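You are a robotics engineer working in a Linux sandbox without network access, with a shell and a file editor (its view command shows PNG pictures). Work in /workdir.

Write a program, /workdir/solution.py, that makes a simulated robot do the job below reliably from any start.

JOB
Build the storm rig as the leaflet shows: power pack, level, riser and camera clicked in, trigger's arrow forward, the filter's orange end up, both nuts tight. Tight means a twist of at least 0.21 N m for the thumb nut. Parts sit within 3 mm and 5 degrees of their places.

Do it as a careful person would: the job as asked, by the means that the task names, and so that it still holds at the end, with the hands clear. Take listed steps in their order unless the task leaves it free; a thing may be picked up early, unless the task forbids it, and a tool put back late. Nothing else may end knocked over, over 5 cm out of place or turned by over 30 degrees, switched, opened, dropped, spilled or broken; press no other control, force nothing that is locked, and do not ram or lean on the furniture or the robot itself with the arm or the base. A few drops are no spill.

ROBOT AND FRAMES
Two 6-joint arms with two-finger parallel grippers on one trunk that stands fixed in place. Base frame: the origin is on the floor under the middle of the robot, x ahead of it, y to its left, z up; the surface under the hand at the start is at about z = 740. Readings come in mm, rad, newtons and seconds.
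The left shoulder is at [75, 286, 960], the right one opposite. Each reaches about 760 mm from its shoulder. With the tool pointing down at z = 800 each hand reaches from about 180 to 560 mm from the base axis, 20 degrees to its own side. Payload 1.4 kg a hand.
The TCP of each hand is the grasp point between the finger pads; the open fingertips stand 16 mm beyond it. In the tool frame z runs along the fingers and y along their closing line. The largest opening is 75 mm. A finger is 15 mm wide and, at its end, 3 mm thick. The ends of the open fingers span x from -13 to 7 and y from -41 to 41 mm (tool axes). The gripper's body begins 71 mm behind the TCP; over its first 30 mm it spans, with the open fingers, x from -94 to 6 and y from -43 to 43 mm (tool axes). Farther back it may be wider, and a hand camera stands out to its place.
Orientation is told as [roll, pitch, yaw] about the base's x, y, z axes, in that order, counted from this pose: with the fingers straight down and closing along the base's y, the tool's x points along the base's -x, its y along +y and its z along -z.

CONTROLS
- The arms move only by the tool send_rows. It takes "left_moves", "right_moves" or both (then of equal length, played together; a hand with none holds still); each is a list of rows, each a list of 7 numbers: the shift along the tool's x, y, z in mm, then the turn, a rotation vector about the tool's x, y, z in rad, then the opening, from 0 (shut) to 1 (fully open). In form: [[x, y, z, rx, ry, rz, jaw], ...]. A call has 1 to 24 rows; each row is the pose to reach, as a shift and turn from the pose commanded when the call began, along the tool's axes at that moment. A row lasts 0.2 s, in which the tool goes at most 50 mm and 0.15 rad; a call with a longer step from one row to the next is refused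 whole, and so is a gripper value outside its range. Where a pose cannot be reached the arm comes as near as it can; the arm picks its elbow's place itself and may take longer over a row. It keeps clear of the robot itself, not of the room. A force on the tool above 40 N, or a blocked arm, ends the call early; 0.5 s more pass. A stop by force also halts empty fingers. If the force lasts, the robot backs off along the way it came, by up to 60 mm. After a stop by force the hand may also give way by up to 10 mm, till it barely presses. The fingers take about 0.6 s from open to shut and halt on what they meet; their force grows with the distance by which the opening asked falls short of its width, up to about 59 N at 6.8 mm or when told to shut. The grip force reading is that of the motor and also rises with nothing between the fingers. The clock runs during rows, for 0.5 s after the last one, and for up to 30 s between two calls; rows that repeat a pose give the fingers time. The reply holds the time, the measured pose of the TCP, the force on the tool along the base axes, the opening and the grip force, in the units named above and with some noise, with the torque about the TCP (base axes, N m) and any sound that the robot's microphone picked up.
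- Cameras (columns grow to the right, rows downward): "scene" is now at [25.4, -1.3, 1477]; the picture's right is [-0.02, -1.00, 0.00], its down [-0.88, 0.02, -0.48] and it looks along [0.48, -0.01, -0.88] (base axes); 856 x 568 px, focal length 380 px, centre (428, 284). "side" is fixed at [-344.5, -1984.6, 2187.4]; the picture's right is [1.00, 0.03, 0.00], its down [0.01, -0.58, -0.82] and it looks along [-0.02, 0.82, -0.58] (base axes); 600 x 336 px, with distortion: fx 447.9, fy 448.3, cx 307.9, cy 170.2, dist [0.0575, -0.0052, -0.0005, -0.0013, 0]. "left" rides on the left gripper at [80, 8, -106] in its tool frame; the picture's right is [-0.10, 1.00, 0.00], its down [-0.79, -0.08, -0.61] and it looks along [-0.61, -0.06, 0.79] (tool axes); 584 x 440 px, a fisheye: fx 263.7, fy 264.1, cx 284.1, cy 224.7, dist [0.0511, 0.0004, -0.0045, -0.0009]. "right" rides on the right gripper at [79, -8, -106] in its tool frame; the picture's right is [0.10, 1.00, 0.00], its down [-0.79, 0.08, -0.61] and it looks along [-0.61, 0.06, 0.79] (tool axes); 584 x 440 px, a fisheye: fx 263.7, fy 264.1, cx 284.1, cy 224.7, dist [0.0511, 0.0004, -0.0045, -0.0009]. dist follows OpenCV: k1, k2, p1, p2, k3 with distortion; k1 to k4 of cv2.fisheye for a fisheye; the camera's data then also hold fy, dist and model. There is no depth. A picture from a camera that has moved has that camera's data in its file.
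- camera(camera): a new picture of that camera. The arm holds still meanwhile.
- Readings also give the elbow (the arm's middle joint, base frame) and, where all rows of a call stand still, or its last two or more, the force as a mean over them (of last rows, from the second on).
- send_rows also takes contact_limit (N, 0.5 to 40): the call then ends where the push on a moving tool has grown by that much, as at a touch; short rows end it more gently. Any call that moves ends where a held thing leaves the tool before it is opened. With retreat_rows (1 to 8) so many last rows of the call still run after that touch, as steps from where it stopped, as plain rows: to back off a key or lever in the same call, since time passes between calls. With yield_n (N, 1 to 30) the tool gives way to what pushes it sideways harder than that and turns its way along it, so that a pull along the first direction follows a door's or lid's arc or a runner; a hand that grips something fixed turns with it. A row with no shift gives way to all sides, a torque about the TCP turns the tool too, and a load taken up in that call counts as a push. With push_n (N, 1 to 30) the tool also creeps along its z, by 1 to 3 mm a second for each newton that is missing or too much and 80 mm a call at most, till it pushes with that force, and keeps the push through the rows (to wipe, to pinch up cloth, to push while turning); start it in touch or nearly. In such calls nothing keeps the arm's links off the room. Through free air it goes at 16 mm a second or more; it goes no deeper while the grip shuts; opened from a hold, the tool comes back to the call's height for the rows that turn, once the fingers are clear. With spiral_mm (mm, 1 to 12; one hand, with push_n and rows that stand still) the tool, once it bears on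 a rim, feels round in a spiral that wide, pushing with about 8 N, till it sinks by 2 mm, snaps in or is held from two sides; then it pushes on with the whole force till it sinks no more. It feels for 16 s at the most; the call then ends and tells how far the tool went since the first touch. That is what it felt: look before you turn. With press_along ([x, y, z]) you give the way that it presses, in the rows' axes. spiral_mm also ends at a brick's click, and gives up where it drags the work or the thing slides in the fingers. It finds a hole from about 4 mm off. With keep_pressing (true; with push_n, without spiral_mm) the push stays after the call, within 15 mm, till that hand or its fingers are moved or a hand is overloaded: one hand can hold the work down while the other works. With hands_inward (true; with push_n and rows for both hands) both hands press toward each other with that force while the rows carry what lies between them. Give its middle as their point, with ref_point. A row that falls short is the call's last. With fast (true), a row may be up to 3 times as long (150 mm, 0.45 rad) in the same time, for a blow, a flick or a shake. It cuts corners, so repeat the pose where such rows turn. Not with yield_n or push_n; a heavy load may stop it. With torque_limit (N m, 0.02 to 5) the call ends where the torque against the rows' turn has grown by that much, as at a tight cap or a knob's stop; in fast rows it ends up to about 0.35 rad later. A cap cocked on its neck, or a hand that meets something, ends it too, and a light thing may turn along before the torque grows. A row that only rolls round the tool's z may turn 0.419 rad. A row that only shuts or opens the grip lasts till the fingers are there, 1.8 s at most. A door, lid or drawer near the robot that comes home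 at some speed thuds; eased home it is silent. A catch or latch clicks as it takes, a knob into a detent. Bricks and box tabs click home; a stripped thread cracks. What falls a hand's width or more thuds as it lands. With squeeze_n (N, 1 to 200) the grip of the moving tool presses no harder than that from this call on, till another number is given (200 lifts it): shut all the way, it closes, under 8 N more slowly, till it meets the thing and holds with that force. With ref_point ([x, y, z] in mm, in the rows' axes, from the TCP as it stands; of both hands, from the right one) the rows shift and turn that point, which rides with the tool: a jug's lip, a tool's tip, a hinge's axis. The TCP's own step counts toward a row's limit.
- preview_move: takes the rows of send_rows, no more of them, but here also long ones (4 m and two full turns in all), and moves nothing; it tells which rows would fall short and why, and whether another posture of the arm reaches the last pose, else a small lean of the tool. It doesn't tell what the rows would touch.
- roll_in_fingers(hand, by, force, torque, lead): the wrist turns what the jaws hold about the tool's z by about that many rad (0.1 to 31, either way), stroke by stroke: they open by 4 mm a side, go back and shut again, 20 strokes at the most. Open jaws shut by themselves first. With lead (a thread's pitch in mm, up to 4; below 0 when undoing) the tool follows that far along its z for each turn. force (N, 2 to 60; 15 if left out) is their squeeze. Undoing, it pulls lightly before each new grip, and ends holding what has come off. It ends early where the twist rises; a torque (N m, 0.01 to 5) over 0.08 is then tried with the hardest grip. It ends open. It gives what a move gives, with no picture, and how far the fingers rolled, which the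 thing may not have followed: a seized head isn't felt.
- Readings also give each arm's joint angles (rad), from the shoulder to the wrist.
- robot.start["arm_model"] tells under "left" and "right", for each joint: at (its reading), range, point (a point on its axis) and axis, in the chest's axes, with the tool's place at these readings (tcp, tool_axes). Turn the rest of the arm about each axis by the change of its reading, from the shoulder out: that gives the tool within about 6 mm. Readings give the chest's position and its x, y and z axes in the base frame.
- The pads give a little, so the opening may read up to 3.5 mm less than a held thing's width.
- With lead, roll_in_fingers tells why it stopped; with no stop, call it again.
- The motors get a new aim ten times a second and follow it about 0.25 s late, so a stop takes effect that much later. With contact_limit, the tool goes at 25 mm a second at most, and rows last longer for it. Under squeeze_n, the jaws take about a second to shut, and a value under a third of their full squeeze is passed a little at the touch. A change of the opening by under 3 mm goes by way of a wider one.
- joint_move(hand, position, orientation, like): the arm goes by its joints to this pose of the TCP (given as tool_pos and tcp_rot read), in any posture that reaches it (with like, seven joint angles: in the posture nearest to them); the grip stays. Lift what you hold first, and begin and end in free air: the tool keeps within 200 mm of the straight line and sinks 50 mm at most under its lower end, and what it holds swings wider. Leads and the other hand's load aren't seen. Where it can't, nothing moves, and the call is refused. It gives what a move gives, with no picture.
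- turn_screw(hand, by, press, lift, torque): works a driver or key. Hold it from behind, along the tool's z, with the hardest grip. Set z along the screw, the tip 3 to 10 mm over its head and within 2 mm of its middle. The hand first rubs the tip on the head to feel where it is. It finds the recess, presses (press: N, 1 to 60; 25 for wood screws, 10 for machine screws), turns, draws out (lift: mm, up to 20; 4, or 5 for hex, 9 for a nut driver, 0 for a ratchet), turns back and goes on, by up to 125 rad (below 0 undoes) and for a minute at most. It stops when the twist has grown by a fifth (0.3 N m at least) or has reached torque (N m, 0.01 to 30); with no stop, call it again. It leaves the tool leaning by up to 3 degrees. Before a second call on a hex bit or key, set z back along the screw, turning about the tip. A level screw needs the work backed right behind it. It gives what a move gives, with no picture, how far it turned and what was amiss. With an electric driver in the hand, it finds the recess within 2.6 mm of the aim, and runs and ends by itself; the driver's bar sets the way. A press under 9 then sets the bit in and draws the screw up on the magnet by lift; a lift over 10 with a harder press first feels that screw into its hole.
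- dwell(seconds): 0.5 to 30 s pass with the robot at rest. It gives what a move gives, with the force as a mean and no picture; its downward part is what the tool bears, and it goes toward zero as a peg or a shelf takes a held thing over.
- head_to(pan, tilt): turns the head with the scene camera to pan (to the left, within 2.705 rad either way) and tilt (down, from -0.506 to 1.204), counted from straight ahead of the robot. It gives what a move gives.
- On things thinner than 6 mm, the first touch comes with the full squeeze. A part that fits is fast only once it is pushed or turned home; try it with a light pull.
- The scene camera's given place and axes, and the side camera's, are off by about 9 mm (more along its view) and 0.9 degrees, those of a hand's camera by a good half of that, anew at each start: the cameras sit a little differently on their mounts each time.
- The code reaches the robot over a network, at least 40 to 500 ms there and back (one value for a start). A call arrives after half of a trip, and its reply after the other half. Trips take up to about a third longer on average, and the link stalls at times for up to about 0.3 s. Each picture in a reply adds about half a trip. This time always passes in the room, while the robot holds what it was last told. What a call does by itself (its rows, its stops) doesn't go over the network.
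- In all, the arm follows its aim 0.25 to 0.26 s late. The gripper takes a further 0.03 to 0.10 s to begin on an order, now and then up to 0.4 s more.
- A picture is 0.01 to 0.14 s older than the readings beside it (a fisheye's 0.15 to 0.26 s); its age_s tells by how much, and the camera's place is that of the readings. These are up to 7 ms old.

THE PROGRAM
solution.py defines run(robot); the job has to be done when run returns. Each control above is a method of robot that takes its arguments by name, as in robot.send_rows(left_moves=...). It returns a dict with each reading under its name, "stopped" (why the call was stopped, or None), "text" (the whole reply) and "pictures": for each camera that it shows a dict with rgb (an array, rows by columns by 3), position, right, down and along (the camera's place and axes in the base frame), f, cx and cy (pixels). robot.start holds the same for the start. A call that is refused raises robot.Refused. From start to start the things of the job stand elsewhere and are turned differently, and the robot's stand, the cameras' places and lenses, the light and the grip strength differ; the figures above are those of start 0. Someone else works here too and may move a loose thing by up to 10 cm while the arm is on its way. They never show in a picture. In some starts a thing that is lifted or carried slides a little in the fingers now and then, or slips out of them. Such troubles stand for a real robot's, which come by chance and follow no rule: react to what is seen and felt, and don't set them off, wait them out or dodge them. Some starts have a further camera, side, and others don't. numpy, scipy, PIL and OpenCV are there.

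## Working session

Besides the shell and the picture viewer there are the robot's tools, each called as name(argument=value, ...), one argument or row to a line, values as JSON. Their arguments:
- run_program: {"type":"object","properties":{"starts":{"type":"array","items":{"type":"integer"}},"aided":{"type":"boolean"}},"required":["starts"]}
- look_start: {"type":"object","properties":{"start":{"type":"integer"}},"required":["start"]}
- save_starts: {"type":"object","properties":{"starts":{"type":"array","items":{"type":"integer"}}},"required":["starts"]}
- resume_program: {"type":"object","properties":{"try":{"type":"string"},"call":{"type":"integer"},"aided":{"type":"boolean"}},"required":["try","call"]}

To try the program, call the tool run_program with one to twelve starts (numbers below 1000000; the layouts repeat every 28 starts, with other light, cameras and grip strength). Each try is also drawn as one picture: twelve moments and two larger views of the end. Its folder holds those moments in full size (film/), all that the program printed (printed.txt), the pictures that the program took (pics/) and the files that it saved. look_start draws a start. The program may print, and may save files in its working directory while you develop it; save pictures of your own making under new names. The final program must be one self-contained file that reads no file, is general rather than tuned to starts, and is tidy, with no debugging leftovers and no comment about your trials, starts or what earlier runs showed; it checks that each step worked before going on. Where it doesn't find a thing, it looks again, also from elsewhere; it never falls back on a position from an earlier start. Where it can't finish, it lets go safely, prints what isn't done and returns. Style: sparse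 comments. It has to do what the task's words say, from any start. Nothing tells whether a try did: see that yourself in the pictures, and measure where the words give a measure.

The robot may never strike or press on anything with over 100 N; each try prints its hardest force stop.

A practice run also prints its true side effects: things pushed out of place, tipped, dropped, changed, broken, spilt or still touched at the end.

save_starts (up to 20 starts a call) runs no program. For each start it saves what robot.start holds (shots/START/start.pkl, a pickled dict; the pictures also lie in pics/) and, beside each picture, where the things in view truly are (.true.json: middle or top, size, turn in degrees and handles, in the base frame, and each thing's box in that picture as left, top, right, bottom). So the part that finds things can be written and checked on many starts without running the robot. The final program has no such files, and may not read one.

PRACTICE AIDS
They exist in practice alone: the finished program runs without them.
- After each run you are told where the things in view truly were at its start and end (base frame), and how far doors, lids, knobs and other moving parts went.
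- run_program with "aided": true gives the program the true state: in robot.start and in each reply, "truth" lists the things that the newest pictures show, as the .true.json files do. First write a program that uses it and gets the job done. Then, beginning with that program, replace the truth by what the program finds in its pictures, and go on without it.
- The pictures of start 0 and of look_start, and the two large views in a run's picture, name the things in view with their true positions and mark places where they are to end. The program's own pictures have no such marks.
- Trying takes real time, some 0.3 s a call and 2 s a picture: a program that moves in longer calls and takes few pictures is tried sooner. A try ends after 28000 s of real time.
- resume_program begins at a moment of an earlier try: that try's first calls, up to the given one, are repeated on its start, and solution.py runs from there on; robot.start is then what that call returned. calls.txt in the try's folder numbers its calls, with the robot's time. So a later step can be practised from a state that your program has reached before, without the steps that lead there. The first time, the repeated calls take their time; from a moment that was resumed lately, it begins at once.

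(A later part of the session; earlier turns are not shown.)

```bash
cd /workdir && cat src/i_hands.py src/j_skills.py
```

```text
# ---------------------------------------------------------------- moving

PARKED = np.array([-1.5, -0.1, 1.8, 1.3, 1.57, 0])
ROW_MM, ROW_RAD, ROWS = 44.0, 0.13, 24


def paced(start, poses, limits):
    """Picks rows from closely spaced poses, so that the hand starts and stops gently and keeps to the limits."""
    shift, turn = gap(np.vstack([start[None], poses[:-1]]), poses)
    steps = np.maximum(shift, turn * ROW_MM / ROW_RAD)
    gone = np.cumsum(steps)
    limits = np.minimum(limits, np.sqrt(36 + 18 * np.minimum(gone, gone[-1] - gone)))
    rows, spent = [], 0.0
    for i, cost in enumerate(steps / limits):
        if spent + cost > 1 and i:
            rows.append(poses[i - 1])
            spent = 0.0
        spent += cost
    return np.array(rows + [poses[-1]])


class Hands(Eyes):
    def other(self, arm):
        return self.arms[arm is self.arms[0]]

    def layout(self, base=None):
        """The things that no hand holds, with their doubt against `base` or the plate."""
        free = [t for t in self.present() if not any(t.rides_on(arm) for arm in self.arms)]
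        return {t: (t.T, min(t.doubt(base or self.plate), 20)) for t in free}

    def obstacles(self, arm, base=None):
        other = self.other(arm)
        return {**self.layout(base), **body(other, other.q, other.opening), **({other.held: (other.held.T, 3)} if other.held else {})}

    def command(self, name, **arguments):
        try:
            return self.take(getattr(self.robot, name)(**arguments))
        except self.robot.Refused as refusal:
            raise Setback(f'a move was refused: {refusal}')

    def play(self, arm, rows, **options):
        """Sends rows: poses in the tool's axes."""
        arm.aim = arm.aim @ rows[-1]
        rows = [[*row.tolist(), float(arm.jaw / FULL_OPENING)] for row in untwist(np.asarray(rows))]
        reply = self.command('send_rows', **{arm.name + '_moves': rows}, **options)
        if arm.held and not arm.holds():
            part, arm.held, arm.jaw = arm.held, None, FULL_OPENING
            part.lose(fallen=True)
            part.not_at.clear()
            arm.bear(0)
            raise Setback(f'the {part.kind.name} slipped out of the fingers')
        return reply

    def follow(self, arm, q, limits=ROW_MM, **options):
        """Runs along closely spaced joint readings. Gives the reply of a call that was stopped, else None."""
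        poses = paced(arm.told(arm.q), arm.told(q), limits)
        poses = np.vstack([poses, poses[[-1, -1]]])
        for part in np.array_split(poses, -(-len(poses) // ROWS)):
            reply = self.play(arm, inv(arm.told(arm.q)) @ part, **options)
            if reply['stopped']:
                return reply
            shift, turn = gap(arm.told(arm.q), part[-1])
            if shift > 25 or turn > 0.15:
                raise Setback(f'the {arm.name} arm fell short of its way')
        return None

    def straight(self, arm, T, speed=ROW_MM, **options):
        shift, turn = gap(arm.T, T)
        q = arm.kin.joints(line(arm.T, T, int(max(shift, 300 * turn)) + 1))
        if joint_room(q[-1]) < -0.01:
            raise Setback(f'the {arm.name} arm cannot reach there')
        return self.follow(arm, q, speed, **options)

    def reach(self, arm, T, within=0.6, speed=ROW_MM, **options):
        """Goes straight to T and takes up what the soft joints leave."""
        for _ in range(3):
            shift, turn = gap(arm.T, T)
            if max(shift, 120 * turn) < within:
                break
            if self.straight(arm, T, speed, **options) and gap(arm.T, T)[0] > 3:
                raise Setback(f'the {arm.name} hand met something on its way')

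    def travel(self, arm, q):
        """Goes to joint readings: an empty hand high over anything that may have been moved, a load low."""
        things = self.layout()
        load = apply(inv(arm.T) @ arm.held.T, arm.held.shape.skin) if arm.held else ()
        for floor in [TABLE + 6] if arm.held else [TABLE + 95, TABLE]:
            found = route(arm, q, max(arm.opening, arm.jaw), self.obstacles(arm), load, floor,
                          lambda X: fall_risk(X, things, self.table), self.rng)
            if found:
                if self.follow(arm, found[0], np.clip(1.1 * found[1], 10, ROW_MM)):
                    raise Setback(f'the {arm.name} arm was stopped on its way')
                return
        raise NoWay(f'there is no free way for the {arm.name} arm')

    def park(self, arm):
        if np.abs(arm.q - PARKED).max() > 0.1:
            self.travel(arm, PARKED)

    def go(self, arm, T):
        if not self.other(arm).held:
            self.park(self.other(arm))
        self.travel(arm, arm.kin.joints(T))

    def set_jaw(self, arm, opening, **options):
        arm.jaw = opening
        return self.play(arm, [np.eye(4)], **options)

    def swing_clear(self):
        """Lifts both hands over anything that may stand on the table and swings them aside."""
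        for arm in self.arms:
            high = np.clip(arm.q - (0, 0.22, 0, 0, 0, 0), *(LIMITS + (0.05, -0.05)).T)
            q = np.vstack([joint_line(arm, arm.q, high, 4.0)[1:], joint_line(arm, high, PARKED, 4.0)[1:]])
            if self.follow(arm, q):
                raise Setback(f'the {arm.name} arm met something on its way')

    def viewpoints(self, arm, point, distances, count=160):
        """Joint readings at which the hand's camera has a free view of a point."""
        heading = np.arctan2(point[1] + 300 * arm.side, point[0] - 60)
        yaw, tilt, across, up, distance = self.rng.uniform([-1.1, -0.15, -0.4, 0.15, distances[0]],
                                                           [1.1, 0.75, 0.4, 0.5, distances[1]], (count, 5)).T
        cameras = spin(2, heading + yaw) @ spin(1, -tilt) @ TOOL_DOWN @ arm.camera.local
        rays = (cameras[:, :3, :3] @ unit(np.c_[across, -up, np.ones(count)])[..., None])[..., 0]
        cameras[:, :3, 3] = point - distance[:, None] * rays
        q = arm.kin.joints(cameras @ inv(arm.camera.local))
        sight = point + np.linspace(0.12, 0.8, 30)[:, None] * (cameras[:, None, :3, 3] - point)
        layout = {thing: (T, 0) for thing, (T, _) in self.layout().items()}
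        hidden = (distances(layout, sight, 0) < 5).any(1)
        things, table, own = clearance(arm, q, FULL_OPENING, self.layout())
        free = (joint_room(q) > 0.15) & (things > 22) & (table > 45) & (own > 10)
        return q[free & ~hidden] if (free & ~hidden).any() else q[free]


# ---------------------------------------------------------------- handling parts

Seat = namedtuple('Seat', 'base at entry drop')
GRIP_SPREAD = np.array([1.0, 0.3, 1.0, 0.01, 0.015, 0.01])
CREEP_SPREAD = np.array([0.3, 0.05, 0.3, 0.002, 0.005, 0.002])
SLIDE_SPREAD = np.array([3, 0.3, 3, 0.01, 0.08, 0.02])
SEAT_SPREAD = np.array([0.4, 0.4, 0.4, 0.006, 0.006, 0.012])
PITCH, THREAD, TIGHT = 1.25, 7.0, 0.29


def short_of(seat, part):
    return (inv(seat.base.T @ seat.at) @ part.T)[:3, 3] @ unit(seat.entry)


def mouth_of(seat):
    """How far short of its seat a part has surely entered."""
    return 0.9 * norm(seat.entry) - 3


def lies_in(seat, part):
    T = inv(seat.base.T @ seat.at) @ part.T
    return (short_of(seat, part) < mouth_of(seat) and norm(np.cross(T[:3, 3], unit(seat.entry))) < 4
            and gap(part.kind.twins, T)[1].min() < 0.2)


class Skills(Hands):
    def see_held(self, view, arm, slid):
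        """Follows the part in the hand; with `slid` it is also looked for farther down in the fingers."""
        part = arm.held
        self.belief.loosen(arm.grasp.slot, CREEP_SPREAD)
        if slid:
            match, (M, spread) = self.match(view, part), self.expected(view, part)
            downs = unit(np.array([EZ, -EZ @ arm.T[:3, :3] * (1, 0, 1)]))
            shifts = np.vstack([np.zeros(3), *(length * downs for length in (4, 8, 12, 16))])
            merits = [self.fit(match, inv(view.camera.T) @ arm.T @ pose(shift) @ inv(arm.T) @ part.T,
                               BETWEEN_VIEWS / 2).merit for shift in shifts]
            if max(merits) > max(merits[0], self.fit(match, M, spread).merit - 0.1) + 0.18:
                arm.grasp.local = pose(shifts[np.argmax(merits)]) @ arm.grasp.local
                self.belief.loosen(arm.grasp.slot, SLIDE_SPREAD)
                self.note('slid', shifts[np.argmax(merits)], np.round(merits, 2).tolist())
        if self.track(view, part, least=0.3) is False and slid:
            self.belief.loosen(arm.grasp.slot, SLIDE_SPREAD)
            self.track(view, part)

    def watch(self, arm, base=None, held=True, slid=False):
        """Looks at the part in the hand and at what it is to meet."""
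        before = base and base.T
        view, _ = self.look(arm, *filter(None, [base]))
        if held:
            self.see_held(view, arm, slid)
        if base and (base not in self.present() or norm(base.T[:3, 3] - before[:3, 3]) > 15):
            raise Setback(f'the {base.kind.name} does not stand as expected')

    def tool_for(self, arm, T):
        """The tool's pose that brings the held part to T."""
        return T @ inv(arm.held.T) @ arm.T

    def best_twin(self, costs, arm, grip, kind, T, layout):
        for margin in (1, 0):
            found = costs(arm, grip, kind, T, layout, margin)
            if np.isfinite(found.min()):
                return kind.twins[found.argmin()]
        raise Setback(f'there is no room for the hand at the {kind.name}')

    def actual_grip(self, arm):
        return replace(arm.grip, T=inv(arm.held.T) @ arm.T)

    def held_twin(self, costs, arm, T, base=None):
        return self.best_twin(costs, arm, self.actual_grip(arm), arm.held.kind, T, self.layout(base))

    def close_in(self, arm, thing, hold):
        """Brings the open fingers round a thing. `hold` is the tool's pose in the thing's frame."""
        def check():
            seen = self.look(arm, thing)[1][thing]
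            if thing.kind.round:
                thing.local = thing.local @ spin(2, yaw_of(inv(thing.T) @ before))
            if seen is False and not self.other(arm).held or max(gap(before, thing.T) / np.array([18, 0.25])) > 1:
                raise Setback(f'the {thing.kind.name} does not stand as expected')
            q = arm.kin.joints(backed(thing.T @ hold, np.array([0, 15, 30])))
            if clearance(arm, q, arm.jaw, without(self.obstacles(arm, thing), thing))[0].min() < -5:
                raise Setback(f'something stands in the way to the {thing.kind.name}')
        before = thing.T
        self.go(arm, backed(thing.T @ hold, BACK_OFF))
        check()
        self.reach(arm, backed(thing.T @ hold, BACK_OFF - 5), 8)
        self.reach(arm, backed(thing.T @ hold, 26), 3, 10)
        check()
        if gap(arm.T, backed(thing.T @ hold, 26))[0] > 4:
            self.reach(arm, backed(thing.T @ hold, 26), 3, 10)
        if self.straight(arm, thing.T @ hold, 6, contact_limit=14):
            self.straight(arm, backed(arm.T, 5), 6)
        self.reach(arm, thing.T @ hold, 1.3, 6, contact_limit=14)

    def back_off(self, arm, distance=BACK_OFF):
        path = line(arm.T, backed(arm.T, distance), int(distance))
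        path = path[np.cumprod(joint_room(arm.kin.joints(path)) > 0) > 0]
        if len(path):
            self.straight(arm, path[-1], 14)

    def let_go(self, arm, play=4.0, distance=BACK_OFF):
        arm.held = None
        self.set_jaw(arm, open_for(arm.grip, play))
        arm.bear(0)
        self.back_off(arm, distance)

    def take_hold(self, part, way, hold=None):
        arm, grip, kind = way.arm, way.grip, part.kind
        if hold is None:
            hold = self.best_twin(pick_costs, arm, grip, kind, part.T, without(self.layout(part), part)) @ grip.T
        arm.jaw, arm.grip = open_for(grip), grip
        self.close_in(arm, part, hold)
        offset = untwist(inv(arm.T) @ part.T @ hold) * (1, 0, 1, 0, 1, 0)
        self.set_jaw(arm, 0)
        if not arm.holds():
            self.let_go(arm, 9)
            raise Setback(f'the fingers did not get hold of the {kind.name}')
        arm.held, arm.aim, arm.failures = part, arm.told(arm.q), 0
        sure = grip.fine and isinstance(part.parent, (Thing, type(None))) and not part.fallen
        arm.grasp.reset(arm, twist(offset), GRIP_SPREAD * (1 if sure else (2, 2, 2, 5, 3, 5)))
        part.reset(arm.grasp, inv(hold), np.zeros(6))
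        arm.bear(kind.mass)

    def pick(self, part, way):
        kind, seated = part.kind, part.rides_on(self.plate)
        self.take_hold(part, way)
        part.haunts = [part.T]
        lift = part.T[:3, :3] @ seat_offsets(kind)[2] if seated else lift_offsets(kind)[-1]
        self.reach(way.arm, pose(lift) @ way.arm.T, 4, 8)

    def put_down(self, arm, spot):
        part = arm.held
        spot = spot @ self.held_twin(pick_costs, arm, spot)
        self.go(arm, self.tool_for(arm, raised(spot, 22)))
        self.watch(arm, slid=True)
        if flat_distances(self.layout(part), apply(spot, part.shape.skin)).min() < -2:
            raise Setback(f'the spot for the {part.kind.name} is not free')
        self.reach(arm, self.tool_for(arm, raised(spot, 5)), 2, 8)
        if self.straight(arm, self.tool_for(arm, raised(spot, -5)), 3, contact_limit=5) and (part.T - spot)[2, 3] > 3:
            self.press(arm, -EZ, 4)
        part.fallen = lean_of(spot) > 0.05
        if part.fallen:
            part.reset(None, spot, ADRIFT)
        else:
            part.reset(None, levelled(part.T), on_table(3, 0.04))
        part.setbacks.clear()
        self.let_go(arm, 8)
        if self.look(arm, part)[1][part] is False:
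            part.lose(fallen=True)
            raise Setback(f'the {part.kind.name} did not stay as it was set down')

    def pass_on(self, plan):
        """One hand takes a part over from the other."""
        giver = plan.give.arm
        self.go(giver, self.tool_for(giver, plan.T))
        self.watch(giver, slid=True)
        self.take_hold(giver.held, plan.take, plan.hold)
        self.let_go(giver, 9)

    def slide_plate(self, way, goal):
        """The plate is too heavy to carry: the hand takes half of its weight and slides it."""
        arm, plate = way.arm, self.plate
        self.take_hold(plate, way)
        path = slide(plate.T, goal, int(max(gap(plate.T, goal) / np.array([40, 0.3]))) + 2)
        try:
            self.straight(arm, raised(arm.T, 8), 6)
            for T in path[1:]:
                self.straight(arm, self.tool_for(arm, levelled(T, plate.T[2, 3])), 10)
            self.reach(arm, self.tool_for(arm, levelled(goal, plate.T[2, 3])), 4, 8)
            strain = inv(arm.aim) @ arm.told(arm.q)
            self.note('strain', untwist(strain) * np.r_[1, 1, 1, 57, 57, 57])
            self.play(arm, line(np.eye(4), strain, 12))
        finally:
            plate.reset(None, levelled(plate.T), on_table(5, 0.05))
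            plate.known, plate.fallen = True, False
            self.let_go(arm, 8)
        self.look(arm, plate)

    def drag(self, part, way, shift):
        """Draws a flat part over the table with shut fingertips."""
        arm, before = way.arm, part.T
        arm.jaw = 0
        self.go(arm, raised(part.T @ way.grip.T, 25))
        for height in (12, 5):
            if not self.look(arm, part)[1][part] or norm(part.T[:3, 3] - before[:3, 3]) > 18:
                raise Setback(f'the {part.kind.name} does not stand as expected')
            self.reach(arm, pose(part.T[:3, 3] + height * EZ, before[:3, :3]) @ way.grip.T, 1.0, 6)
        self.straight(arm, raised(arm.T, -12), 3, contact_limit=4)
        self.press(arm, -EZ, 8)
        start = arm.T
        for share in np.linspace(0, 1, int(norm(shift) / 25) + 2)[1:]:
            self.straight(arm, pose(share * shift + (arm.T - start)[2, 3] * EZ) @ start, 6, push_n=8,
                          press_along=(-EZ @ arm.T[:3, :3]).tolist())
        part.reset(None, pose((arm.T - start)[:3, 3] * (1, 1, 0)) @ part.T, on_table(10, 0.1))
        self.reach(arm, raised(arm.T, 25), 5, 10)
        self.look(arm, part)

    # -- fitting

    def press(self, arm, direction, force, rows=6, **options):
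        along = direction @ arm.T[:3, :3]
        return self.play(arm, [np.eye(4)] * rows, push_n=force, press_along=along.tolist(), **options)

    def press_home(self, arm, part):
        """Presses on a part's top with shut fingertips; it then lies flat in its seat."""
        def over(height):
            return backed(pose(apply(part.T, part.kind.top) + height * EZ, turn), FINGER[0, 0])
        turn = arm.T[:3, :3]
        self.set_jaw(arm, 0)
        self.reach(arm, over(20), 3, 12)
        self.look(arm, part)
        self.reach(arm, over(8), 1.5, 8)
        self.straight(arm, over(-4), 3, contact_limit=5)
        for force in (12, 18, 24) if part.kind.clicks else (8,):
            if not self.clicked():
                self.press(arm, -EZ, force, 8)
        self.reach(arm, over(30), 6, 10)

    def engage(self, arm, seat, twin, aside):
        """One try at working the held part into its seat, aimed `aside` of the middle."""
        kind, (base, at, entry, drop) = arm.held.kind, seat
        depth, out, plain = norm(entry), unit(entry), kind not in FILTERS

        def tool(distance, up=0.0):
            return self.tool_for(arm, base.T @ at @ pose(distance * out + up * EZ + aside) @ twin)
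        # A filter is seen edge-on, and only against a bright ground. That a long part has slid hardly shows.
        self.go(arm, pose((0 if plain else -30) * base.T[:3, 1]) @ tool(depth + HOVER, 10))
        self.sounds.clear()
        self.watch(arm, base, slid=True)
        if not plain:
            self.reach(arm, tool(depth + HOVER, 10), 3, 10)
        spare = 3.5 * (kind in RACKED)
        for height, within, speed in ((6, 1.5, 8), (3, 0.9, 4)):
            self.reach(arm, tool(depth + height + spare), within, speed)
            self.watch(arm, base, plain)
        self.note('aimed', (inv(base.T @ at) @ arm.held.T)[:3, 3])
        self.reach(arm, tool(depth + 2.5 + spare), 0.9, 4)
        self.straight(arm, tool(drop - 2), 3, contact_limit=6)
        touch = short_of(seat, arm.held)
        self.note('lowered', (inv(base.T @ at) @ arm.held.T)[:3, 3])
        if touch > max(mouth_of(seat), drop + 3):
            self.press(arm, -base.T[:3, :3] @ out, 10, spiral_mm=3)
            self.note('spiral', (inv(base.T @ at) @ arm.held.T)[:3, 3])
        if not (drop or self.clicked() or short_of(seat, arm.held) > mouth_of(seat)):
            self.press(arm, -base.T[:3, :3] @ out, 12, 8)
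        self.watch(arm, base, plain)
        self.note('seen', (inv(base.T @ at) @ arm.held.T)[:3, 3])
        if short_of(seat, arm.held) > depth + 1 and out[2]:
            arm.grasp.local = pose((touch - depth) * -EZ @ arm.T[:3, :3]) @ arm.grasp.local

    def insert(self, arm, seat):
        """Brings the held part into a seat, which lies at `at` in the frame of `base`, and leaves it there."""
        part, (base, at, entry, drop) = arm.held, seat
        twin, out = self.held_twin(seat_costs, arm, base.T @ at, base), unit(entry)
        part.haunts[1:] = [base.T @ at @ pose(share * entry) @ twin for share in (0, 0.5, 1)]
        for attempt in range(4):
            self.engage(arm, seat, twin, np.cross(out, self.rng.normal(size=3)) * 0.5 * (attempt > 1))
            short = short_of(seat, part)
            if self.clicked() or short < max(drop + 4, mouth_of(seat) * (attempt > 0)):
                self.set_seated(part, seat)
                self.let_go(arm, distance=NUT_BACK_OFF if part.kind is NUT else BACK_OFF)
                return self.finish(arm, part, seat, short > drop + 3)
            self.reach(arm, pose((norm(entry) + HOVER - short) * base.T[:3, :3] @ out) @ arm.T, 4, 8)
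        raise Setback(f'the {part.kind.name} did not go home')

    def set_seated(self, part, seat):
        out, short = unit(seat.entry), short_of(seat, part) * (part.kind is NUT)
        twin = min(part.kind.twins, key=lambda twin: gap(seat.base.T @ seat.at @ twin, part.T)[1])
        part.reset(seat.base, seat.at @ pose(short * out) @ twin, SEAT_SPREAD + 1.5 * np.r_[out, 0, 0, 0])
        part.fallen = False

    def finish(self, arm, part, seat, doubtful):
        """Checks a part that has been left in its seat, and presses it home if need be."""
        kind, seen = part.kind, self.look(arm, part)[1][part]
        self.note('left', (inv(seat.base.T @ seat.at) @ part.T)[:3, 3], self.sounds, seen)
        if kind.top and (not self.clicked() if kind.clicks else doubtful or seen is False or short_of(seat, part) > 2):
            self.press_home(arm, part)
            seen = self.look(arm, part)[1][part]
            self.note('pressed home', (inv(seat.base.T @ seat.at) @ part.T)[:3, 3], self.sounds, seen)
        if kind.clicks and self.clicked():
            return
        if seen is False:
            part.lose(fallen=True)
        if kind.clicks or seen is False or kind is not NUT and short_of(seat, part) > 3:
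            raise Setback(f'the {kind.name} is not home')

    # -- screwing

    def twist_on(self, arm, rows):
        return float(np.dot(self.play(arm, rows)[arm.name + '_ft_torque'], -arm.T[:3, 2]))

    def stroke_range(self, arm, nut, grip):
        """The longest run of turns about a nut, clockwise, that the hand has room for."""
        yaws = np.arange(0, -4 * PI, -0.035)
        tools = pose(nut.T[:3, 3]) @ spin(2, yaws) @ grip.T
        free = set(roomy(arm, tools, open_for(grip, 5), without(self.layout(nut), nut))[0])
        runs = [list(run) for fits, run in itertools.groupby(range(len(yaws)), free.__contains__) if fits]
        return yaws[max(runs, key=len, default=[])]

    def snug(self, arm, tools, friction):
        """Turns on in small steps while the twist grows. True once the nut is tight."""
        twists = []
        for before, T in itertools.pairwise(arm.told(arm.kin.joints(tools))):
            twists.append(self.twist_on(arm, [inv(before) @ T] * 2) - friction)
            if len(twists) > 2 and np.mean(twists[-3:]) > TIGHT:
                self.note('snug', np.round(twists, 2).tolist())
                return True
            if len(twists) > 11 and np.mean(twists[-3:]) < 0.06:
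                break
        self.note('not snug', np.round(twists, 2).tolist())
        return False

    def screw(self, nut, seat):
        """Runs a nut down its stud stroke by stroke, and tightens it."""
        def tools(turns):
            return pose(nut.T[:3, 3]) @ spin(2, turns) @ grip.T

        def place():
            return np.abs(wrap(yaws - yaw_of(arm.T @ inv(grip.T)))).argmin()
        grip, frictions = usable_grips(NUT)[0], []
        arm, yaws = max(((arm, self.stroke_range(arm, nut, grip)) for arm in self.arms), key=lambda way: len(way[1]))
        if len(yaws) < 25:
            raise Setback('there is no room to turn the nut')
        arm.grip, arm.jaw = grip, open_for(grip, 5)
        above = raised(tools(yaws), NUT_BACK_OFF - 8)
        self.go(arm, above[np.minimum(joint_room(arm.kin.joints(above)), 0.15).argmax()])
        self.look(arm, nut)
        self.reach(arm, tools(yaws[place()]), 2, 6, contact_limit=10)
        for _ in range(int(3 * THREAD / PITCH * 2 * PI / np.ptp(yaws))):
            self.follow(arm, arm.kin.joints(tools(yaws[place()::-1])))
            if self.look(arm, nut)[1][nut] is False:
                nut.lose()
                raise Setback('the nut is not on its stud')
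            self.reach(arm, tools(yaws[0]), 1.2, 6)
            self.set_jaw(arm, 0)
            if not arm.holds():
                self.let_go(arm, 5, NUT_BACK_OFF)
                raise Setback('the fingers did not get hold of the nut')
            helix = raised(tools(yaws), (yaws - yaws[0]) * PITCH / (2 * PI) - 0.5)
            tight = False
            if self.follow(arm, arm.kin.joints(helix), torque_limit=0.12):
                tight = self.snug(arm, helix[place():], np.median(frictions or 0.08))
            else:
                frictions.append(self.twist_on(arm, [np.eye(4)]))
            nut.local = raised(nut.local, (yaws[place()] - yaws[0]) * PITCH / (2 * PI))
            self.belief.loosen(nut.slot, [0.3, 0.3, 0.4, 0, 0, 0])
            self.note('stroke', np.ptp(yaws), (inv(seat.at) @ nut.local)[:3, 3], np.round(frictions[-1:], 2).tolist())
            self.set_jaw(arm, open_for(grip, 5))
            if tight:
                self.back_off(arm, NUT_BACK_OFF)
                self.look(arm, nut)
                if (inv(seat.at) @ nut.local)[2, 3] > 3:
                    raise Setback('the nut binds before it bears on the roof')
                return
        raise Setback('the nut does not get tight')
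```

```bash
cd /workdir && cat src/k_job.py
```

```text
# ---------------------------------------------------------------- the job

class Builder(Skills):
    def __init__(self, robot):
        super().__init__(robot)
        self.fitted, self.done, self.attempt = {}, 0, None

    def busy(self):
        return next((arm for arm in self.arms if arm.held), None)

    # -- looking round

    def visit(self, arms, point, distances=(200, 300), eyes=()):
        """Looks at a point with a hand's camera, from another side than `eyes`. Gives the view; None if no arm can."""
        def cost(option):
            arm, q = option
            side = unit(apply(arm.kin.frames(q)[3], arm.camera.local[:3, 3]) - point)
            return norm(q - arm.q) + 12 * max((side @ unit(eye - point) for eye in eyes), default=0)
        options = [(arm, q) for arm in arms for q in self.viewpoints(arm, point, distances)[:30 if eyes else 6]]
        for arm, q in sorted(options, key=cost)[:3]:
            try:
                self.park(self.other(arm))
                self.travel(arm, q)
            except NoWay:
                continue
            return self.look(arm)[0]
        return None

    def tour(self):
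        """Gauges both arms against the plate and has a close look at every thing."""
        self.survey()
        if not self.plate.known:
            raise Setback('the plate does not show')
        for arm in self.arms:
            for jaw in (FULL_OPENING, 30):
                arm.jaw = jaw
                self.visit([arm], self.middle(self.plate), (260, 340))
            for thing in self.loose():
                if not thing.examined and thing.kind is not LEAFLET and (thing.T[1, 3] < -40) == (arm.side > 0):
                    arm.jaw = self.rng.uniform(15, FULL_OPENING)
                    self.visit([arm], self.middle(thing))
        self.search()

    def search(self):
        """Looks with the head, and with the hands for what that does not show: first where it cannot see."""
        view = self.survey()
        points = grid(np.arange(max(self.table[0, 0], 170) + 20, 720, 40), np.arange(*self.table[:, 1], 40), [TABLE + 10])
        need = 1 + sum(8.0 * (norm(points - t.T[:3, 3]) < 90) for t in self.things if not t.known) + np.zeros(len(points))
        for _ in range(14):
            if view:
                uv, free = view.pixel(points), np.float32(self.unexplained(view))
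                need *= np.where(view.shows(uv) & (view.sample(uv, free) > 0.5), 0.15, 1)
            need *= flat_distances(self.layout(), points) > 0
            if all(t.known or t.fallen for t in self.things):
                return
            near = norm(points[:, None] - points) < 110
            best = (near @ need).argmax()
            need[near[best]] *= 0.5
            view = self.visit(self.arms, points[best], (240, 380))
            if view:
                self.find_missing(view, [0.6])

    def retrieve(self, part):
        """Looks for a part that has fallen: where the head's picture hints at it, under the hand, then all over."""
        head, fall = self.picture(), np.r_[self.middle(part)[:2], TABLE + 10]
        spots = self.odd_spots(head, part, 5)
        hints = [apply(T, part.shape.middle) for merit, T, _ in self.lying_poses(head, part, spots)[:1] if merit > 0.45]
        rest = grid(np.arange(self.table[0, 0] + 40, 680, 150), np.arange(*self.table[:, 1], 150), [TABLE + 10])
        rest = rest[np.argsort(norm(rest - fall))[:12]]
        visited = []
        for point in [*hints, fall, fall, *spots, *rest]:
            if sum(norm(point - earlier) < 70 for earlier, _ in visited) > (point is fall):
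                continue
            view = self.visit(self.arms, point, (190, 300), [eye for earlier, eye in visited if norm(point - earlier) < 70])
            if view:
                visited.append((point, view.camera.T[:3, 3]))
                guesses = self.lying_poses(view, part, self.odd_spots(view, part, 4))
                self.note('guesses', point, [(round(m, 2), apply(T, part.shape.middle).round().tolist(), round(np.degrees(lean_of(T)))) for m, T, _ in guesses[:3]])
                if guesses and guesses[0][0] > 0.33 and self.inspect(part, view, guesses):
                    return

    def inspect(self, part, view, guesses):
        """Makes out from several sides how a fallen part lies."""
        part.reset(None, guesses[0][1], 3 * ADRIFT)
        point, near = self.middle(part), 110 + 1.3 * part.shape.reach
        sights, eyes, guesses = [], [], guesses[:3]
        try:
            for again in (False, True, True):
                if again:
                    part.known = True
                    view = self.visit(self.arms, point, (near, near + 70), eyes)
                    guesses += self.lying_poses(view, part, [point - part.shape.reach / 3 * EZ * (part.kind is not POST)])[:3] if view else []
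                if view:
                    sights.append((self.match(view, part), inv(view.camera.T)))
                    eyes.append(view.camera.T[:3, 3])
        finally:
            part.known = False
        if self.decide(part, sights, guesses):
            return True
        part.not_at.append(point[:2])
        return False

    # -- making room

    def pick_ways(self, part, layout):
        found = ways(pick_costs, self.arms, part.kind, part.T, layout)
        if min(found.values(), default=np.inf) > 5 and part.parent is None:
            found.update(odd_ways(self.arms, part.kind, part.T, layout, self.rng))
        return {key: cost + 1.5 * sum(part.setbacks[k] for k in key) for key, cost in found.items()}

    def easy_ways(self, kind):
        return {(arm, grip): 0 for arm in self.arms for grip in usable_grips(kind) if grip.cost < 0.2}

    def take_up(self, part, way):
        self.attempt = part, way
        self.pick(part, way)

    def shift_aside(self, part, later):
        """Sets a part where it stands clear of a later layout. False if there is no way to."""
        layout = without(self.layout(part), part)
        way, spot = stopover(part.kind, self.pick_ways(part, layout), self.easy_ways(part.kind), layout, later,
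                             self.table, self.rng)
        self.note('aside', part.kind.name, way and way.cost)
        if way:
            self.take_up(part, way)
            self.put_down(way.arm, spot)
        return way is not None

    def movable(self):
        return [t for t in self.loose() if t.kind.grips and t is not self.plate and not t.fallen]

    def rig_for(self, part, plate=None):
        return rig_before(steps_of(part.kind)[-1], self.plate.T if plate is None else plate)

    def clear_the_rig(self):
        """Shifts the parts that could not be taken any more once the rig has grown beside them."""
        for part in self.movable():
            rig = self.rig_for(part)
            if can_pick(self.arms, part.kind, part.T, {}) and not can_pick(self.arms, part.kind, part.T, rig):
                self.shift_aside(part, rig)

    def get_at(self, part):
        """Draws a part nearer, or shifts a neighbour that bars the way to it. False if neither helps."""
        kind, layout = part.kind, without(self.layout(part), part)
        if part.parent is None and not part.fallen and kind.top and kind.top[2] < 20:
            way, shift = drag_plan(self.arms, kind, part.T, layout, self.rng)
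            if way:
                self.note('drag', kind.name, shift, way.cost)
                self.drag(part, way, shift)
                return True
        now = len(self.pick_ways(part, layout))
        for other in sorted(self.movable(), key=lambda t: -t.shape.reach):
            if other is not part and norm(other.T[:3, 3] - part.T[:3, 3]) < 350:
                found = self.pick_ways(part, without(layout, other))
                if len(found) > now and self.shift_aside(other, {**self.rig_for(other),
                                                                 **lane(min(found, key=found.get)[0], part.T)}):
                    return True
        return False

    def place_plate(self):
        plate = self.plate
        if self.busy():
            self.put_back(self.busy())
        goal, blockers = plate_plan(self.arms, plate, self.layout(), self.table)
        self.note('plate', plate.T[:2, 3], np.degrees(yaw_of(plate.T)), goal[:2, 3], np.degrees(yaw_of(goal)), [t.kind.name for t in blockers])
        swept = {Ghost(PLATE.shape, i): (T, 10) for i, T in enumerate(slide(plate.T, goal, 6))}
        for part in blockers:
            if not (part.known and self.shift_aside(part, {**swept, **self.rig_for(part, goal)})):
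                raise Setback(f'the {part.kind.name} cannot be shifted')
        if max(gap(plate.T, goal) * np.array([1, 100])) > 5:
            way = plate_way(self.arms, slide(plate.T, goal, 9), without(self.layout(), plate))
            if way is None:
                raise Setback('the plate cannot be slid into reach')
            self.slide_plate(way, goal)
            if max(gap(plate.T, goal) * np.array([1, 200])) > 20:
                raise Setback('the plate did not follow the hand')

    # -- the steps

    def seat_of(self, step):
        kind, under, at = STEPS[step]
        return Seat(self.plate if under is None else self.fitted[under], pose(at), kind.entry, kind.drop)

    def candidates(self, step):
        """The parts that may serve for a step; one that sits badly on the rig comes first."""
        parts = [t for t in self.present() if t.kind is STEPS[step][0] and t not in self.fitted.values()]
        return [t for t in parts if t.rides_on(self.plate)] or parts

    def seat_ways(self, step, part):
        base, at, _, _ = self.seat_of(step)
        return ways(seat_costs, self.arms, part.kind, base.T @ at, without(self.layout(base), part), True)

    def passing(self, part, first, second):
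        """A meeting of the hands that leads on: to a `second` way, to one that can set the part upright, or to any."""
        kind, layout = part.kind, without(self.layout(), part)
        grips = usable_grips(kind) + any_grips(kind)[:300]
        upright = {(arm, grip): 3 + grip.cost for arm in self.arms for grip in grips if sets_upright(kind, grip)}
        plan = meeting(kind, first, {**upright, **second}, layout, self.table, self.rng)
        if plan is None:
            goals = sorted(second, key=second.get)[:8]
            helpers = {(self.other(arm), grip): 8 + grip.cost for grip in grips[-150:] for arm, goal in goals
                       if hand_gap(grip, goal) > HANDS_APART + 3}
            plan = meeting(kind, first, helpers, layout, self.table, self.rng)
        return plan

    def choose(self, step):
        """The part to take for a step, how, and where to set it down if it has to be gripped anew."""
        kind, options = STEPS[step][0], []
        for part in self.candidates(step):
            layout = without(self.layout(part), part)
            first, second = self.pick_ways(part, layout), self.seat_ways(step, part)
            way = best_way(first, second)
            if way:
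                options.append((way.cost, part, way, None))
            if kind not in RACKED and (way is None or way.cost > 4):
                other, spot = stopover(kind, first, second, layout, {}, self.table, self.rng)
                if other:
                    options.append((other.cost + 2, part, other, spot))
                way = way or other
            if way is None and first and second:
                plan = self.passing(part, first, second)
                if plan:
                    options.append((plan.cost + 6, part, plan.give, None))
        return min(options, key=lambda option: option[0], default=[None] * 4)[1:]

    def take_for(self, step):
        name = STEPS[step][0].name
        if not self.candidates(step):
            raise Setback(f'no {name} is in sight')
        part, way, spot = self.choose(step)
        if way:
            self.note('step', step, name, way.arm.name, np.degrees(lean_of(way.grip.T @ TOOL_DOWN)).round(), round(way.cost, 1), spot is not None)
            self.take_up(part, way)
            if spot is not None:
                self.put_down(way.arm, spot)
        elif not any(self.get_at(part) for part in self.candidates(step)):
            raise Setback(f'there is no way to bring a {name} to its place')

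    def regrip(self, arm, step):
        """Sets the held part down to take it anew, or passes it to the other hand."""
        part = arm.held
        first, second = {(arm, self.actual_grip(arm)): 0}, self.seat_ways(step, part)
        if part.kind not in RACKED:
            spot = stopover(part.kind, first, second, self.layout(part), {}, self.table, self.rng)[1]
            if spot is not None:
                return self.put_down(arm, spot)
        plan = self.passing(part, first, second)
        if plan is None:
            raise Setback(f'the {part.kind.name} cannot be gripped anew')
        self.note('pass', part.kind.name, plan.take.arm.name, plan.T[:3, 3], round(plan.cost, 1), plan.take.grip.fine)
        self.pass_on(plan)

    def fetch(self, step):
        """Gets the step's part into a hand, with a grip that serves at its seat."""
        kind, (base, at, _, _) = STEPS[step][0], self.seat_of(step)
        if not self.busy():
            self.clear_the_rig()
        for _ in range(9):
            arm = self.busy()
            if arm is None:
                self.take_for(step)
            elif arm.held.kind is not kind or arm.failures > 1:
                self.put_back(arm)
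            elif arm.grip.fine and np.isfinite(seat_costs(arm, self.actual_grip(arm), kind, base.T @ at, self.layout(base), 0).min()):
                return arm
            else:
                self.regrip(arm, step)
        raise Setback(f'the {kind.name} cannot be gripped as its place asks')

    def put_back(self, arm):
        """Returns the held part to its stand, to a free spot on the table, or to where it lay."""
        part, kind, grip = arm.held, arm.held.kind, self.actual_grip(arm)
        if kind in RACKED:
            stand, local = part.rack
            if np.isfinite(pick_costs(arm, grip, kind, stand.T @ local, self.layout(stand), 0).min()):
                return self.insert(arm, Seat(stand, local, (kind.lift - 8) * EZ, 0.0))
            return self.put_down(arm, part.haunts[0])
        spot = stopover(kind, {(arm, grip): 0}, self.easy_ways(kind), self.layout(part), self.rig_for(part),
                        self.table, self.rng)[1]
        self.put_down(arm, part.haunts[0] if spot is None else spot)

    def adopt(self, part, step):
        """Takes a part that has fallen into its seat as put there."""
        seat, found = self.seat_of(step), self.seat_ways(step, part)
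        arm, grip = min(found, key=found.get)
        twin = self.best_twin(seat_costs, arm, grip, part.kind, seat.base.T @ seat.at, without(self.layout(seat.base), part))
        self.go(arm, backed(raised(seat.base.T @ seat.at, max(0, short_of(seat, part))) @ twin @ grip.T, NUT_BACK_OFF + 15))
        doubtful = short_of(seat, part) > 2
        self.set_seated(part, seat)
        self.finish(arm, part, seat, doubtful)

    def do_step(self, step):
        seat = self.seat_of(step)
        if not (step in self.fitted and self.fitted[step].known):
            self.fitted.pop(step, None)
            part = next((t for t in self.candidates(step) if t.fallen and t.parent is None and lies_in(seat, t)), None)
            if part and not self.busy() and self.seat_ways(step, part):
                self.adopt(part, step)
            else:
                arm = self.fetch(step)
                part = arm.held
                self.insert(arm, seat)
            self.fitted[step] = part
        if STEPS[step][0] is NUT:
            self.screw(self.fitted[step], seat)

    # -- setbacks

    def withdraw(self, arm):
        if clearance(arm, arm.q[None], arm.opening, self.obstacles(arm))[0][0] < 12:
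            self.back_off(arm, 30)
        self.park(arm)

    def recover(self, thorough):
        """Takes the hands away and looks at everything. `thorough`: what is missing may have been knocked over."""
        if self.busy():
            self.busy().failures += 1
            return
        if self.attempt:
            part, way = self.attempt
            part.setbacks.update([way.arm, way.grip])
            if part.known and part not in self.fitted.values() and (part.fallen or part.setbacks.total() == 6):
                part.haunts = [part.T]
                part.lose(fallen=True)
        self.attempt = None
        for arm in self.arms:
            self.withdraw(arm)
        self.search()
        for part in self.things:
            if not part.known and part.kind.rests and (part.fallen or thorough):
                self.retrieve(part)

    def persist(self, action, *arguments, tries=9):
        for attempt in range(tries):
            try:
                if attempt:
                    self.recover(attempt > 1)
                action(*arguments)
                self.attempt = None
                return
            except Setback as setback:
                print(f'Setback: {setback}.')
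        raise Setback('too many setbacks')

    def build(self):
        self.swing_clear()
        self.persist(self.tour)
        self.persist(self.place_plate)
        for step in range(len(STEPS)):
            self.persist(self.do_step, step)
            self.done += 1

    def leave(self):
        """Lets go of what a hand still holds and takes both hands clear."""
        for arm in self.arms:
            for action in (self.put_back, self.put_back, self.release, self.withdraw, self.withdraw):
                try:
                    if arm.held or action == self.withdraw:
                        action(arm)
                except Setback as setback:
                    print(f'Setback: {setback}.')

    def release(self, arm):
        lowest = apply(arm.held.T, arm.held.shape.skin)[:, 2].min()
        try:
            self.straight(arm, raised(arm.T, TABLE - lowest - 3), 5, contact_limit=5)
        finally:
            self.let_go(arm, 8)


def run(robot):
    builder = Builder(robot)
    try:
        builder.build()
    except Setback as setback:
        print(f'Stopped: {setback}.')
    builder.leave()
    left = [kind.name for kind, _, _ in STEPS[builder.done:]]
    print('Not done: ' + ', '.join(left) + '.' if left else 'The storm rig is built.')
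```

```bash
cd /workdir && cat src/e_arm.py src/f_belief.py; cat tmp/mo.sh; cat tmp/nw.py
```

```text
# ---------------------------------------------------------------- arm model

LIMITS = np.array([[-2.583, 3.019], [-1.536, 2.059], [0.45, 3.054], [-1.536, 1.536], [0.15, 2.99], [-2.059, 2.059]])
UPPER_ARM, FOREARM, ELBOW_BEND, WRIST = 264.0, np.hypot(60, 245), np.arctan2(60, 245), 74.0
FLANGE = pose((44, 0, 166.4))
TOOL_DOWN = pose(R=np.diag([-1.0, 1, -1]))
FULL_OPENING = 75.0
# Sections of a finger: z, back x, front x, thickness.
FINGER = np.array([(16, -5.3, 4.5, 2.9), (2, -17.8, 4.7, 5.2), (-14, -28.2, 5.6, 7.8), (-34, -41.1, 5.0, 16.9),
                   (-52, -57.1, 5.4, 23.9), (-62, -95, 7, 25), (-76, -95, 7, 25)])


def link_frames(side, q):
    """Frames of the upper arm, forearm, wrist and tool for joint angles (..., 6)."""
    q = np.moveaxis(q, -1, 0)
    upper = pose((60, -300 * side, 960)) @ spin(2, side * q[0]) @ pose((20, 0, 0)) @ spin(1, q[1])
    fore = upper @ pose((0, 0, UPPER_ARM)) @ spin(1, q[2])
    wrist = fore @ pose((-60, 0, 245)) @ spin(1, q[3]) @ pose((0, 0, WRIST))
    tool = wrist @ spin(0, side * q[4]) @ spin(1, q[5]) @ spin(0, -side * PI / 2) @ FLANGE
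    return upper, fore, wrist, tool


def joint_angles(side, T):
    hand = T @ inv(FLANGE) @ spin(0, side * PI / 2)
    x, y, z = np.moveaxis(hand[..., :3, 3] - (60, -300 * side, 960), -1, 0)
    heading = np.arctan2(y, x)
    M = spin(2, -heading) @ hand
    pitch = np.arctan2(side * M[..., 0, 1], side * M[..., 2, 1]) % (2 * PI)
    r, z = np.hypot(x, y) - 20 - WRIST * np.sin(pitch), z - WRIST * np.cos(pitch)
    elbow = np.arccos(np.clip((r * r + z * z - UPPER_ARM ** 2 - FOREARM ** 2) / (2 * UPPER_ARM * FOREARM), -1, 1))
    shoulder = np.arctan2(r, z) - np.arctan2(FOREARM * np.sin(elbow), UPPER_ARM + FOREARM * np.cos(elbow))
    return np.stack([side * heading, shoulder, elbow + ELBOW_BEND, pitch - shoulder - elbow - ELBOW_BEND,
                     np.arccos(np.clip(M[..., 1, 1], -1, 1)), np.arctan2(side * M[..., 1, 0], -side * M[..., 1, 2])], -1)


def joint_room(q):
    return np.minimum(q - LIMITS[:, 0], LIMITS[:, 1] - q).min(-1)


def levers(q):
    """How far the hand's weight acts from each joint, in units of 300 mm."""
    pitch = q[..., 1:4].sum(-1)
    wrist = (WRIST + 76 * np.sin(q[..., 4])) * np.sin(pitch)
    elbow = wrist + FOREARM * np.sin(q[..., 1] + q[..., 2] - ELBOW_BEND)
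    roll = -76 * np.cos(q[..., 4]) * np.cos(pitch)
    return np.stack([0 * roll, elbow + UPPER_ARM * np.sin(q[..., 1]), elbow, wrist, roll, 0 * roll], -1) / 300


class Kinematics:
    """The true pose of a tool for its joint readings."""
    OFFSET, SAG, BASE, TIP, SLACK, LOAD = (slice(k, k + 6) for k in range(0, 36, 6))
    MEAN = np.r_[np.zeros(6), 0, 0, 0.02, 0.03, 0.01, 0, np.zeros(6), 2.4, 0, -2.9, np.zeros(15)]
    SPREAD = np.r_[0.01, 0.01, 0.015, 0.035, 0.03, 0.04, 0, 0.01, 0.01, 0.015, 0.02, 0,
                   9, 4, 4, 0.008, 0.008, 0.003, 2, 1.5, 2, 0.005, 0.005, 0.005, np.full(6, 0.002), np.zeros(6)]

    def __init__(self, side, values):
        self.side, self.values = side, values
        root = pose((60, -300 * side, 960))
        self.base, self.tip = root @ twist(values[..., self.BASE]) @ inv(root), twist(values[..., self.TIP])

    def bend(self, q):
        v = self.values
        return v[..., self.OFFSET] + v[..., self.SLACK] + (v[..., self.SAG] + v[..., self.LOAD]) * levers(q)

    def frames(self, q):
        *links, tool = (self.base @ T for T in link_frames(self.side, q + self.bend(q)))
        return *links, tool @ self.tip

    def joints(self, T):
        true = joint_angles(self.side, inv(self.base) @ T @ inv(self.tip))
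        return true - self.bend(true - self.bend(true - self.bend(true)))


def finger_shape(side, sections):
    rings = [[(b, 0, z), (f, 0, z), (f, side * t, z), (b, side * 0.6 * t, z)][::side] for z, b, f, t in sections]
    return Shape([prism(BLACK, low, high) for high, low in zip(rings, rings[1:])])


FINGER_TIPS = {side: finger_shape(side, FINGER[:5]) for side in (-1, 1)}
FINGER_ROOTS = {side: finger_shape(side, np.array([(-49, -58, 8, 25), (-76, -95, 10, 28)])) for side in (-1, 1)}
GRIPPER_BODY = Shape([box(BLACK, (-95, 10), 92, (-125, -62))], 20)


def fingers(shapes, opening):
    return [(shape, pose((0, side * opening / 2, 0))) for side, shape in shapes.items()]


def finger_balls():
    balls = []
    for z in (14.5, 9, 2, -6, -15, -26, -39, -53, -68):
        back, front, thick = (np.interp(-z, -FINGER[:, 0], FINGER[:, k]) for k in (1, 2, 3))
        r, back = thick / 2, back - 3
        balls += [(x, r, z, r) for x in np.linspace(back + r, front + 1 - r, int((front - back) / (7 + r)) + 2)]
    return np.array(balls)


FINGER_BALLS = finger_balls()
# Balls (x, y, z, radius) that fill each link, in the link's frame.
HAND_BALLS = np.array([(x, y, -82, 16) for x in (-80, -55, -30, -7) for y in (-31, 0, 31)]
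                      + [(-44, 0, z, 33) for z in (-105, -135, -166)]
                      + [(-82, 0, -108, 18), (5, 0, -120, 16), (30, 0, -120, 16), (55, 0, -120, 18), (88, 0, -118, 26)])
WRIST_BALLS = np.array([(-72, 0, 0, 42), (-35, 0, -25, 35), (0, 0, -74, 45)])
FOREARM_BALLS = np.array([(0, 0, 0, 55), (-50, 0, 10, 58), (-50, 0, 55, 55), (-55, 0, 100, 50), (-60, 0, 145, 46),
                          (-60, 0, 190, 44)])
UPPER_BALLS = np.array([(0, 0, z, 45) for z in range(-90, 220, 50)])


def hand_balls(opening):
    finger = FINGER_BALLS + (0, opening / 2, 0, 0)
    return np.vstack([finger, finger * (1, -1, 1, 1), HAND_BALLS])


def segment_distance(X, a, b):
    """From points (n, m, 3) to the segments from a to b, each (3) or (n, 3)."""
    a, d = np.asarray(a, float)[..., None, :], (np.asarray(b, float) - a)[..., None, :]
    s = np.clip(((X - a) * d).sum(-1) / (d * d).sum(-1), 0, 1)
    return norm(X - a - s[..., None] * d)


# ---------------------------------------------------------------- what the robot believes

class Belief:
    """A Kalman filter over the small errors of every frame: arms, cameras and things."""

    def __init__(self):
        self.frames, self.P = [], np.zeros((0, 0))

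    def add(self, frame, spread):
        first = len(self.P)
        self.frames.append(frame)
        self.P = block_diag(self.P, np.diag(np.square(spread)))
        return np.arange(first, len(self.P))

    def relation(self, frame, base=None):
        """How the errors move `frame` against `base`, along the frame's own axes."""
        return adjoint(inv(frame.T)) @ (frame.jacobian() - (base.jacobian() if base else 0))

    def spread(self, frame, base=None):
        H = self.relation(frame, base)
        return H @ self.P @ H.T

    def correct(self, H, prior, shift, posterior):
        """Takes in that the quantity H, expected within `prior`, lies at `shift`, within `posterior`."""
        gain = self.P @ H.T @ np.linalg.inv(prior)
        self.P -= gain @ (prior - posterior) @ gain.T
        self.P = (self.P + self.P.T) / 2
        change = gain @ shift
        for frame in self.frames:
            frame.nudge(change[frame.slot])

    def measure(self, H, miss, noise):
        S, N = H @ self.P @ H.T, np.diag(np.square(noise))
        self.correct(H, S + N, miss, 0 * N)

    def loosen(self, slot, spread, keep=1.0):
        """`spread` holds standard deviations, or a matrix with one column for each source of doubt."""
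        keep, root = np.broadcast_to(keep, len(slot)), np.diag(spread) if np.ndim(spread) == 1 else spread
        self.P[slot] *= keep[:, None]
        self.P[:, slot] *= keep
        self.P[np.ix_(slot, slot)] += root @ root.T


class Frame:
    """A pose on a parent frame, or in the room."""

    def __init__(self, belief, local, spread, parent=None):
        self.belief, self.local, self.parent = belief, local, parent
        self.slot = belief.add(self, spread)

    @property
    def T(self):
        return self.parent.T @ self.local if self.parent else self.local

    def jacobian(self):
        J = self.parent.jacobian() if self.parent else np.zeros((6, len(self.belief.P)))
        J[:, self.slot] += adjoint(self.T)
        return J

    def nudge(self, change):
        self.local = self.local @ twist(change)

    def reset(self, parent, local, spread):
        self.parent, self.local = parent, local
        self.belief.loosen(self.slot, spread, keep=0)

    def rides_on(self, other):
        return self is other or isinstance(self.parent, Frame) and self.parent.rides_on(other) or self.parent is other


class Thing(Frame):
    def __init__(self, belief, kind):
        super().__init__(belief, np.eye(4), np.zeros(6))
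        self.kind, self.shape = kind, kind.shape
        self.known = self.examined = self.fallen = False
        self.misses, self.not_at, self.haunts, self.setbacks = 0, [], [], Counter()

    def lose(self, fallen=False):
        self.reset(None, self.T, np.zeros(6))
        self.known, self.misses = False, 0
        self.fallen |= fallen

    def doubt(self, base):
        """By how much its outside may lie off against another frame, in mm."""
        v = np.diag(self.belief.spread(self, base))
        return 1.5 * np.sqrt(v[:2].max() + (0 if self.kind.round else v[5] * self.shape.hi[:2].max() ** 2))


class Arm:
    def __init__(self, belief, name):
        self.belief, self.name, self.side = belief, name, 1 if name == 'right' else -1
        self.kin = Kinematics(self.side, Kinematics.MEAN)
        self.slot = belief.add(self, Kinematics.SPREAD)
        self.q, self.opening, self.jaw = np.zeros(6), FULL_OPENING, FULL_OPENING
        self.held = self.grip = self.camera = None
        self.aim, self.failures = np.eye(4), 0
        self.nudge(0)
        self.grasp = Frame(belief, np.eye(4), np.zeros(6), self)

    def nudge(self, change):
        self.kin = Kinematics(self.side, self.kin.values + change)
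        self.T, self.rates = self.kin.frames(self.q)[3], None

    def jacobian(self):
        if self.rates is None:
            others = Kinematics(self.side, self.kin.values + 1e-5 * np.eye(len(self.slot)))
            self.rates = untwist(others.frames(self.q)[3] @ inv(self.T)).T / 1e-5
        J = np.zeros((6, len(self.belief.P)))
        J[:, self.slot] = self.rates
        return J

    def forget(self, part, keep, spread):
        change = np.zeros(len(self.slot))
        change[part] = self.kin.values[part] * (keep - 1)
        self.belief.loosen(self.slot[part], spread, keep)
        self.nudge(change)

    def read(self, told):
        """Takes a new reading of the tool's pose. The play in a joint changes as the joint turns."""
        q = joint_angles(self.side, told)
        keep, self.q = np.exp(-np.abs(q - self.q) / 0.03), q
        self.forget(Kinematics.SLACK, keep, Kinematics.SPREAD[Kinematics.SLACK] * np.sqrt(1 - keep ** 2))

    def bear(self, mass):
        self.forget(Kinematics.LOAD, 0.0, 0.015 * mass * (Kinematics.SPREAD[Kinematics.SAG] > 0))

    def holds(self):
        width = self.grip.width
        return max(width - (4.5 if self.grip.fine else 7), 0.35) < self.opening < width + (2.5 if self.grip.fine else 8)

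    def told(self, q):
        return link_frames(self.side, q)[3]


cd /workdir; a=(); b=(); i=0; for s in "$@"; do if (( i%2 )); then b+=($s); else a+=($s); fi; i=$((i+1)); done
python tmp/mock.py ${a[@]} > tmp/mo_a.txt 2>&1 & python tmp/mock.py ${b[@]} > tmp/mo_b.txt 2>&1; wait; cat tmp/mo_a.txt tmp/mo_b.txt | uniq | cut -c1-260
import sys
args=sys.argv[1:]; sys.argv=sys.argv[:1]
exec(open('tmp/mock.py').read())
_route=route
def route(arm,goal,opening,layout,load,floor,risk,rng):
    t=time.time(); r=_route(arm,goal,opening,layout,load,floor,risk,rng)
    if len(load) or r is None:
        ends=np.array([arm.q,goal]); T=arm.kin.frames(ends)[3]
        extra=''
        if r is not None:
            X=apply(arm.kin.frames(r[0])[3],load); extra=f'len {norm(np.diff(X.mean(1),axis=0)).sum():.0f} maxlow {X[...,2].min(1).max()-740:.0f} meanlow {X[...,2].min(1).mean()-740:.0f} minx {X[...,0].mean(1).min():.0f}'
        pr(arm.name,arm.held and short(arm.held),floor,'OK' if r else 'FAIL',T[:,:3,3].round().tolist(),np.array(clearance(arm,ends,opening,layout,load)).round().tolist(),f'{time.time()-t:.1f}s',extra,'' if r else ends.round(1))
    return r
pr=print
for s in map(int,args):
    E,R=world(s)
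    try:
        E.attempt=None; E.swing_clear(); E.persist(E.place_plate)
        for step in range(6): E.persist(E.do_step,step,tries=2)
    except Setback as e: pr(e)
```

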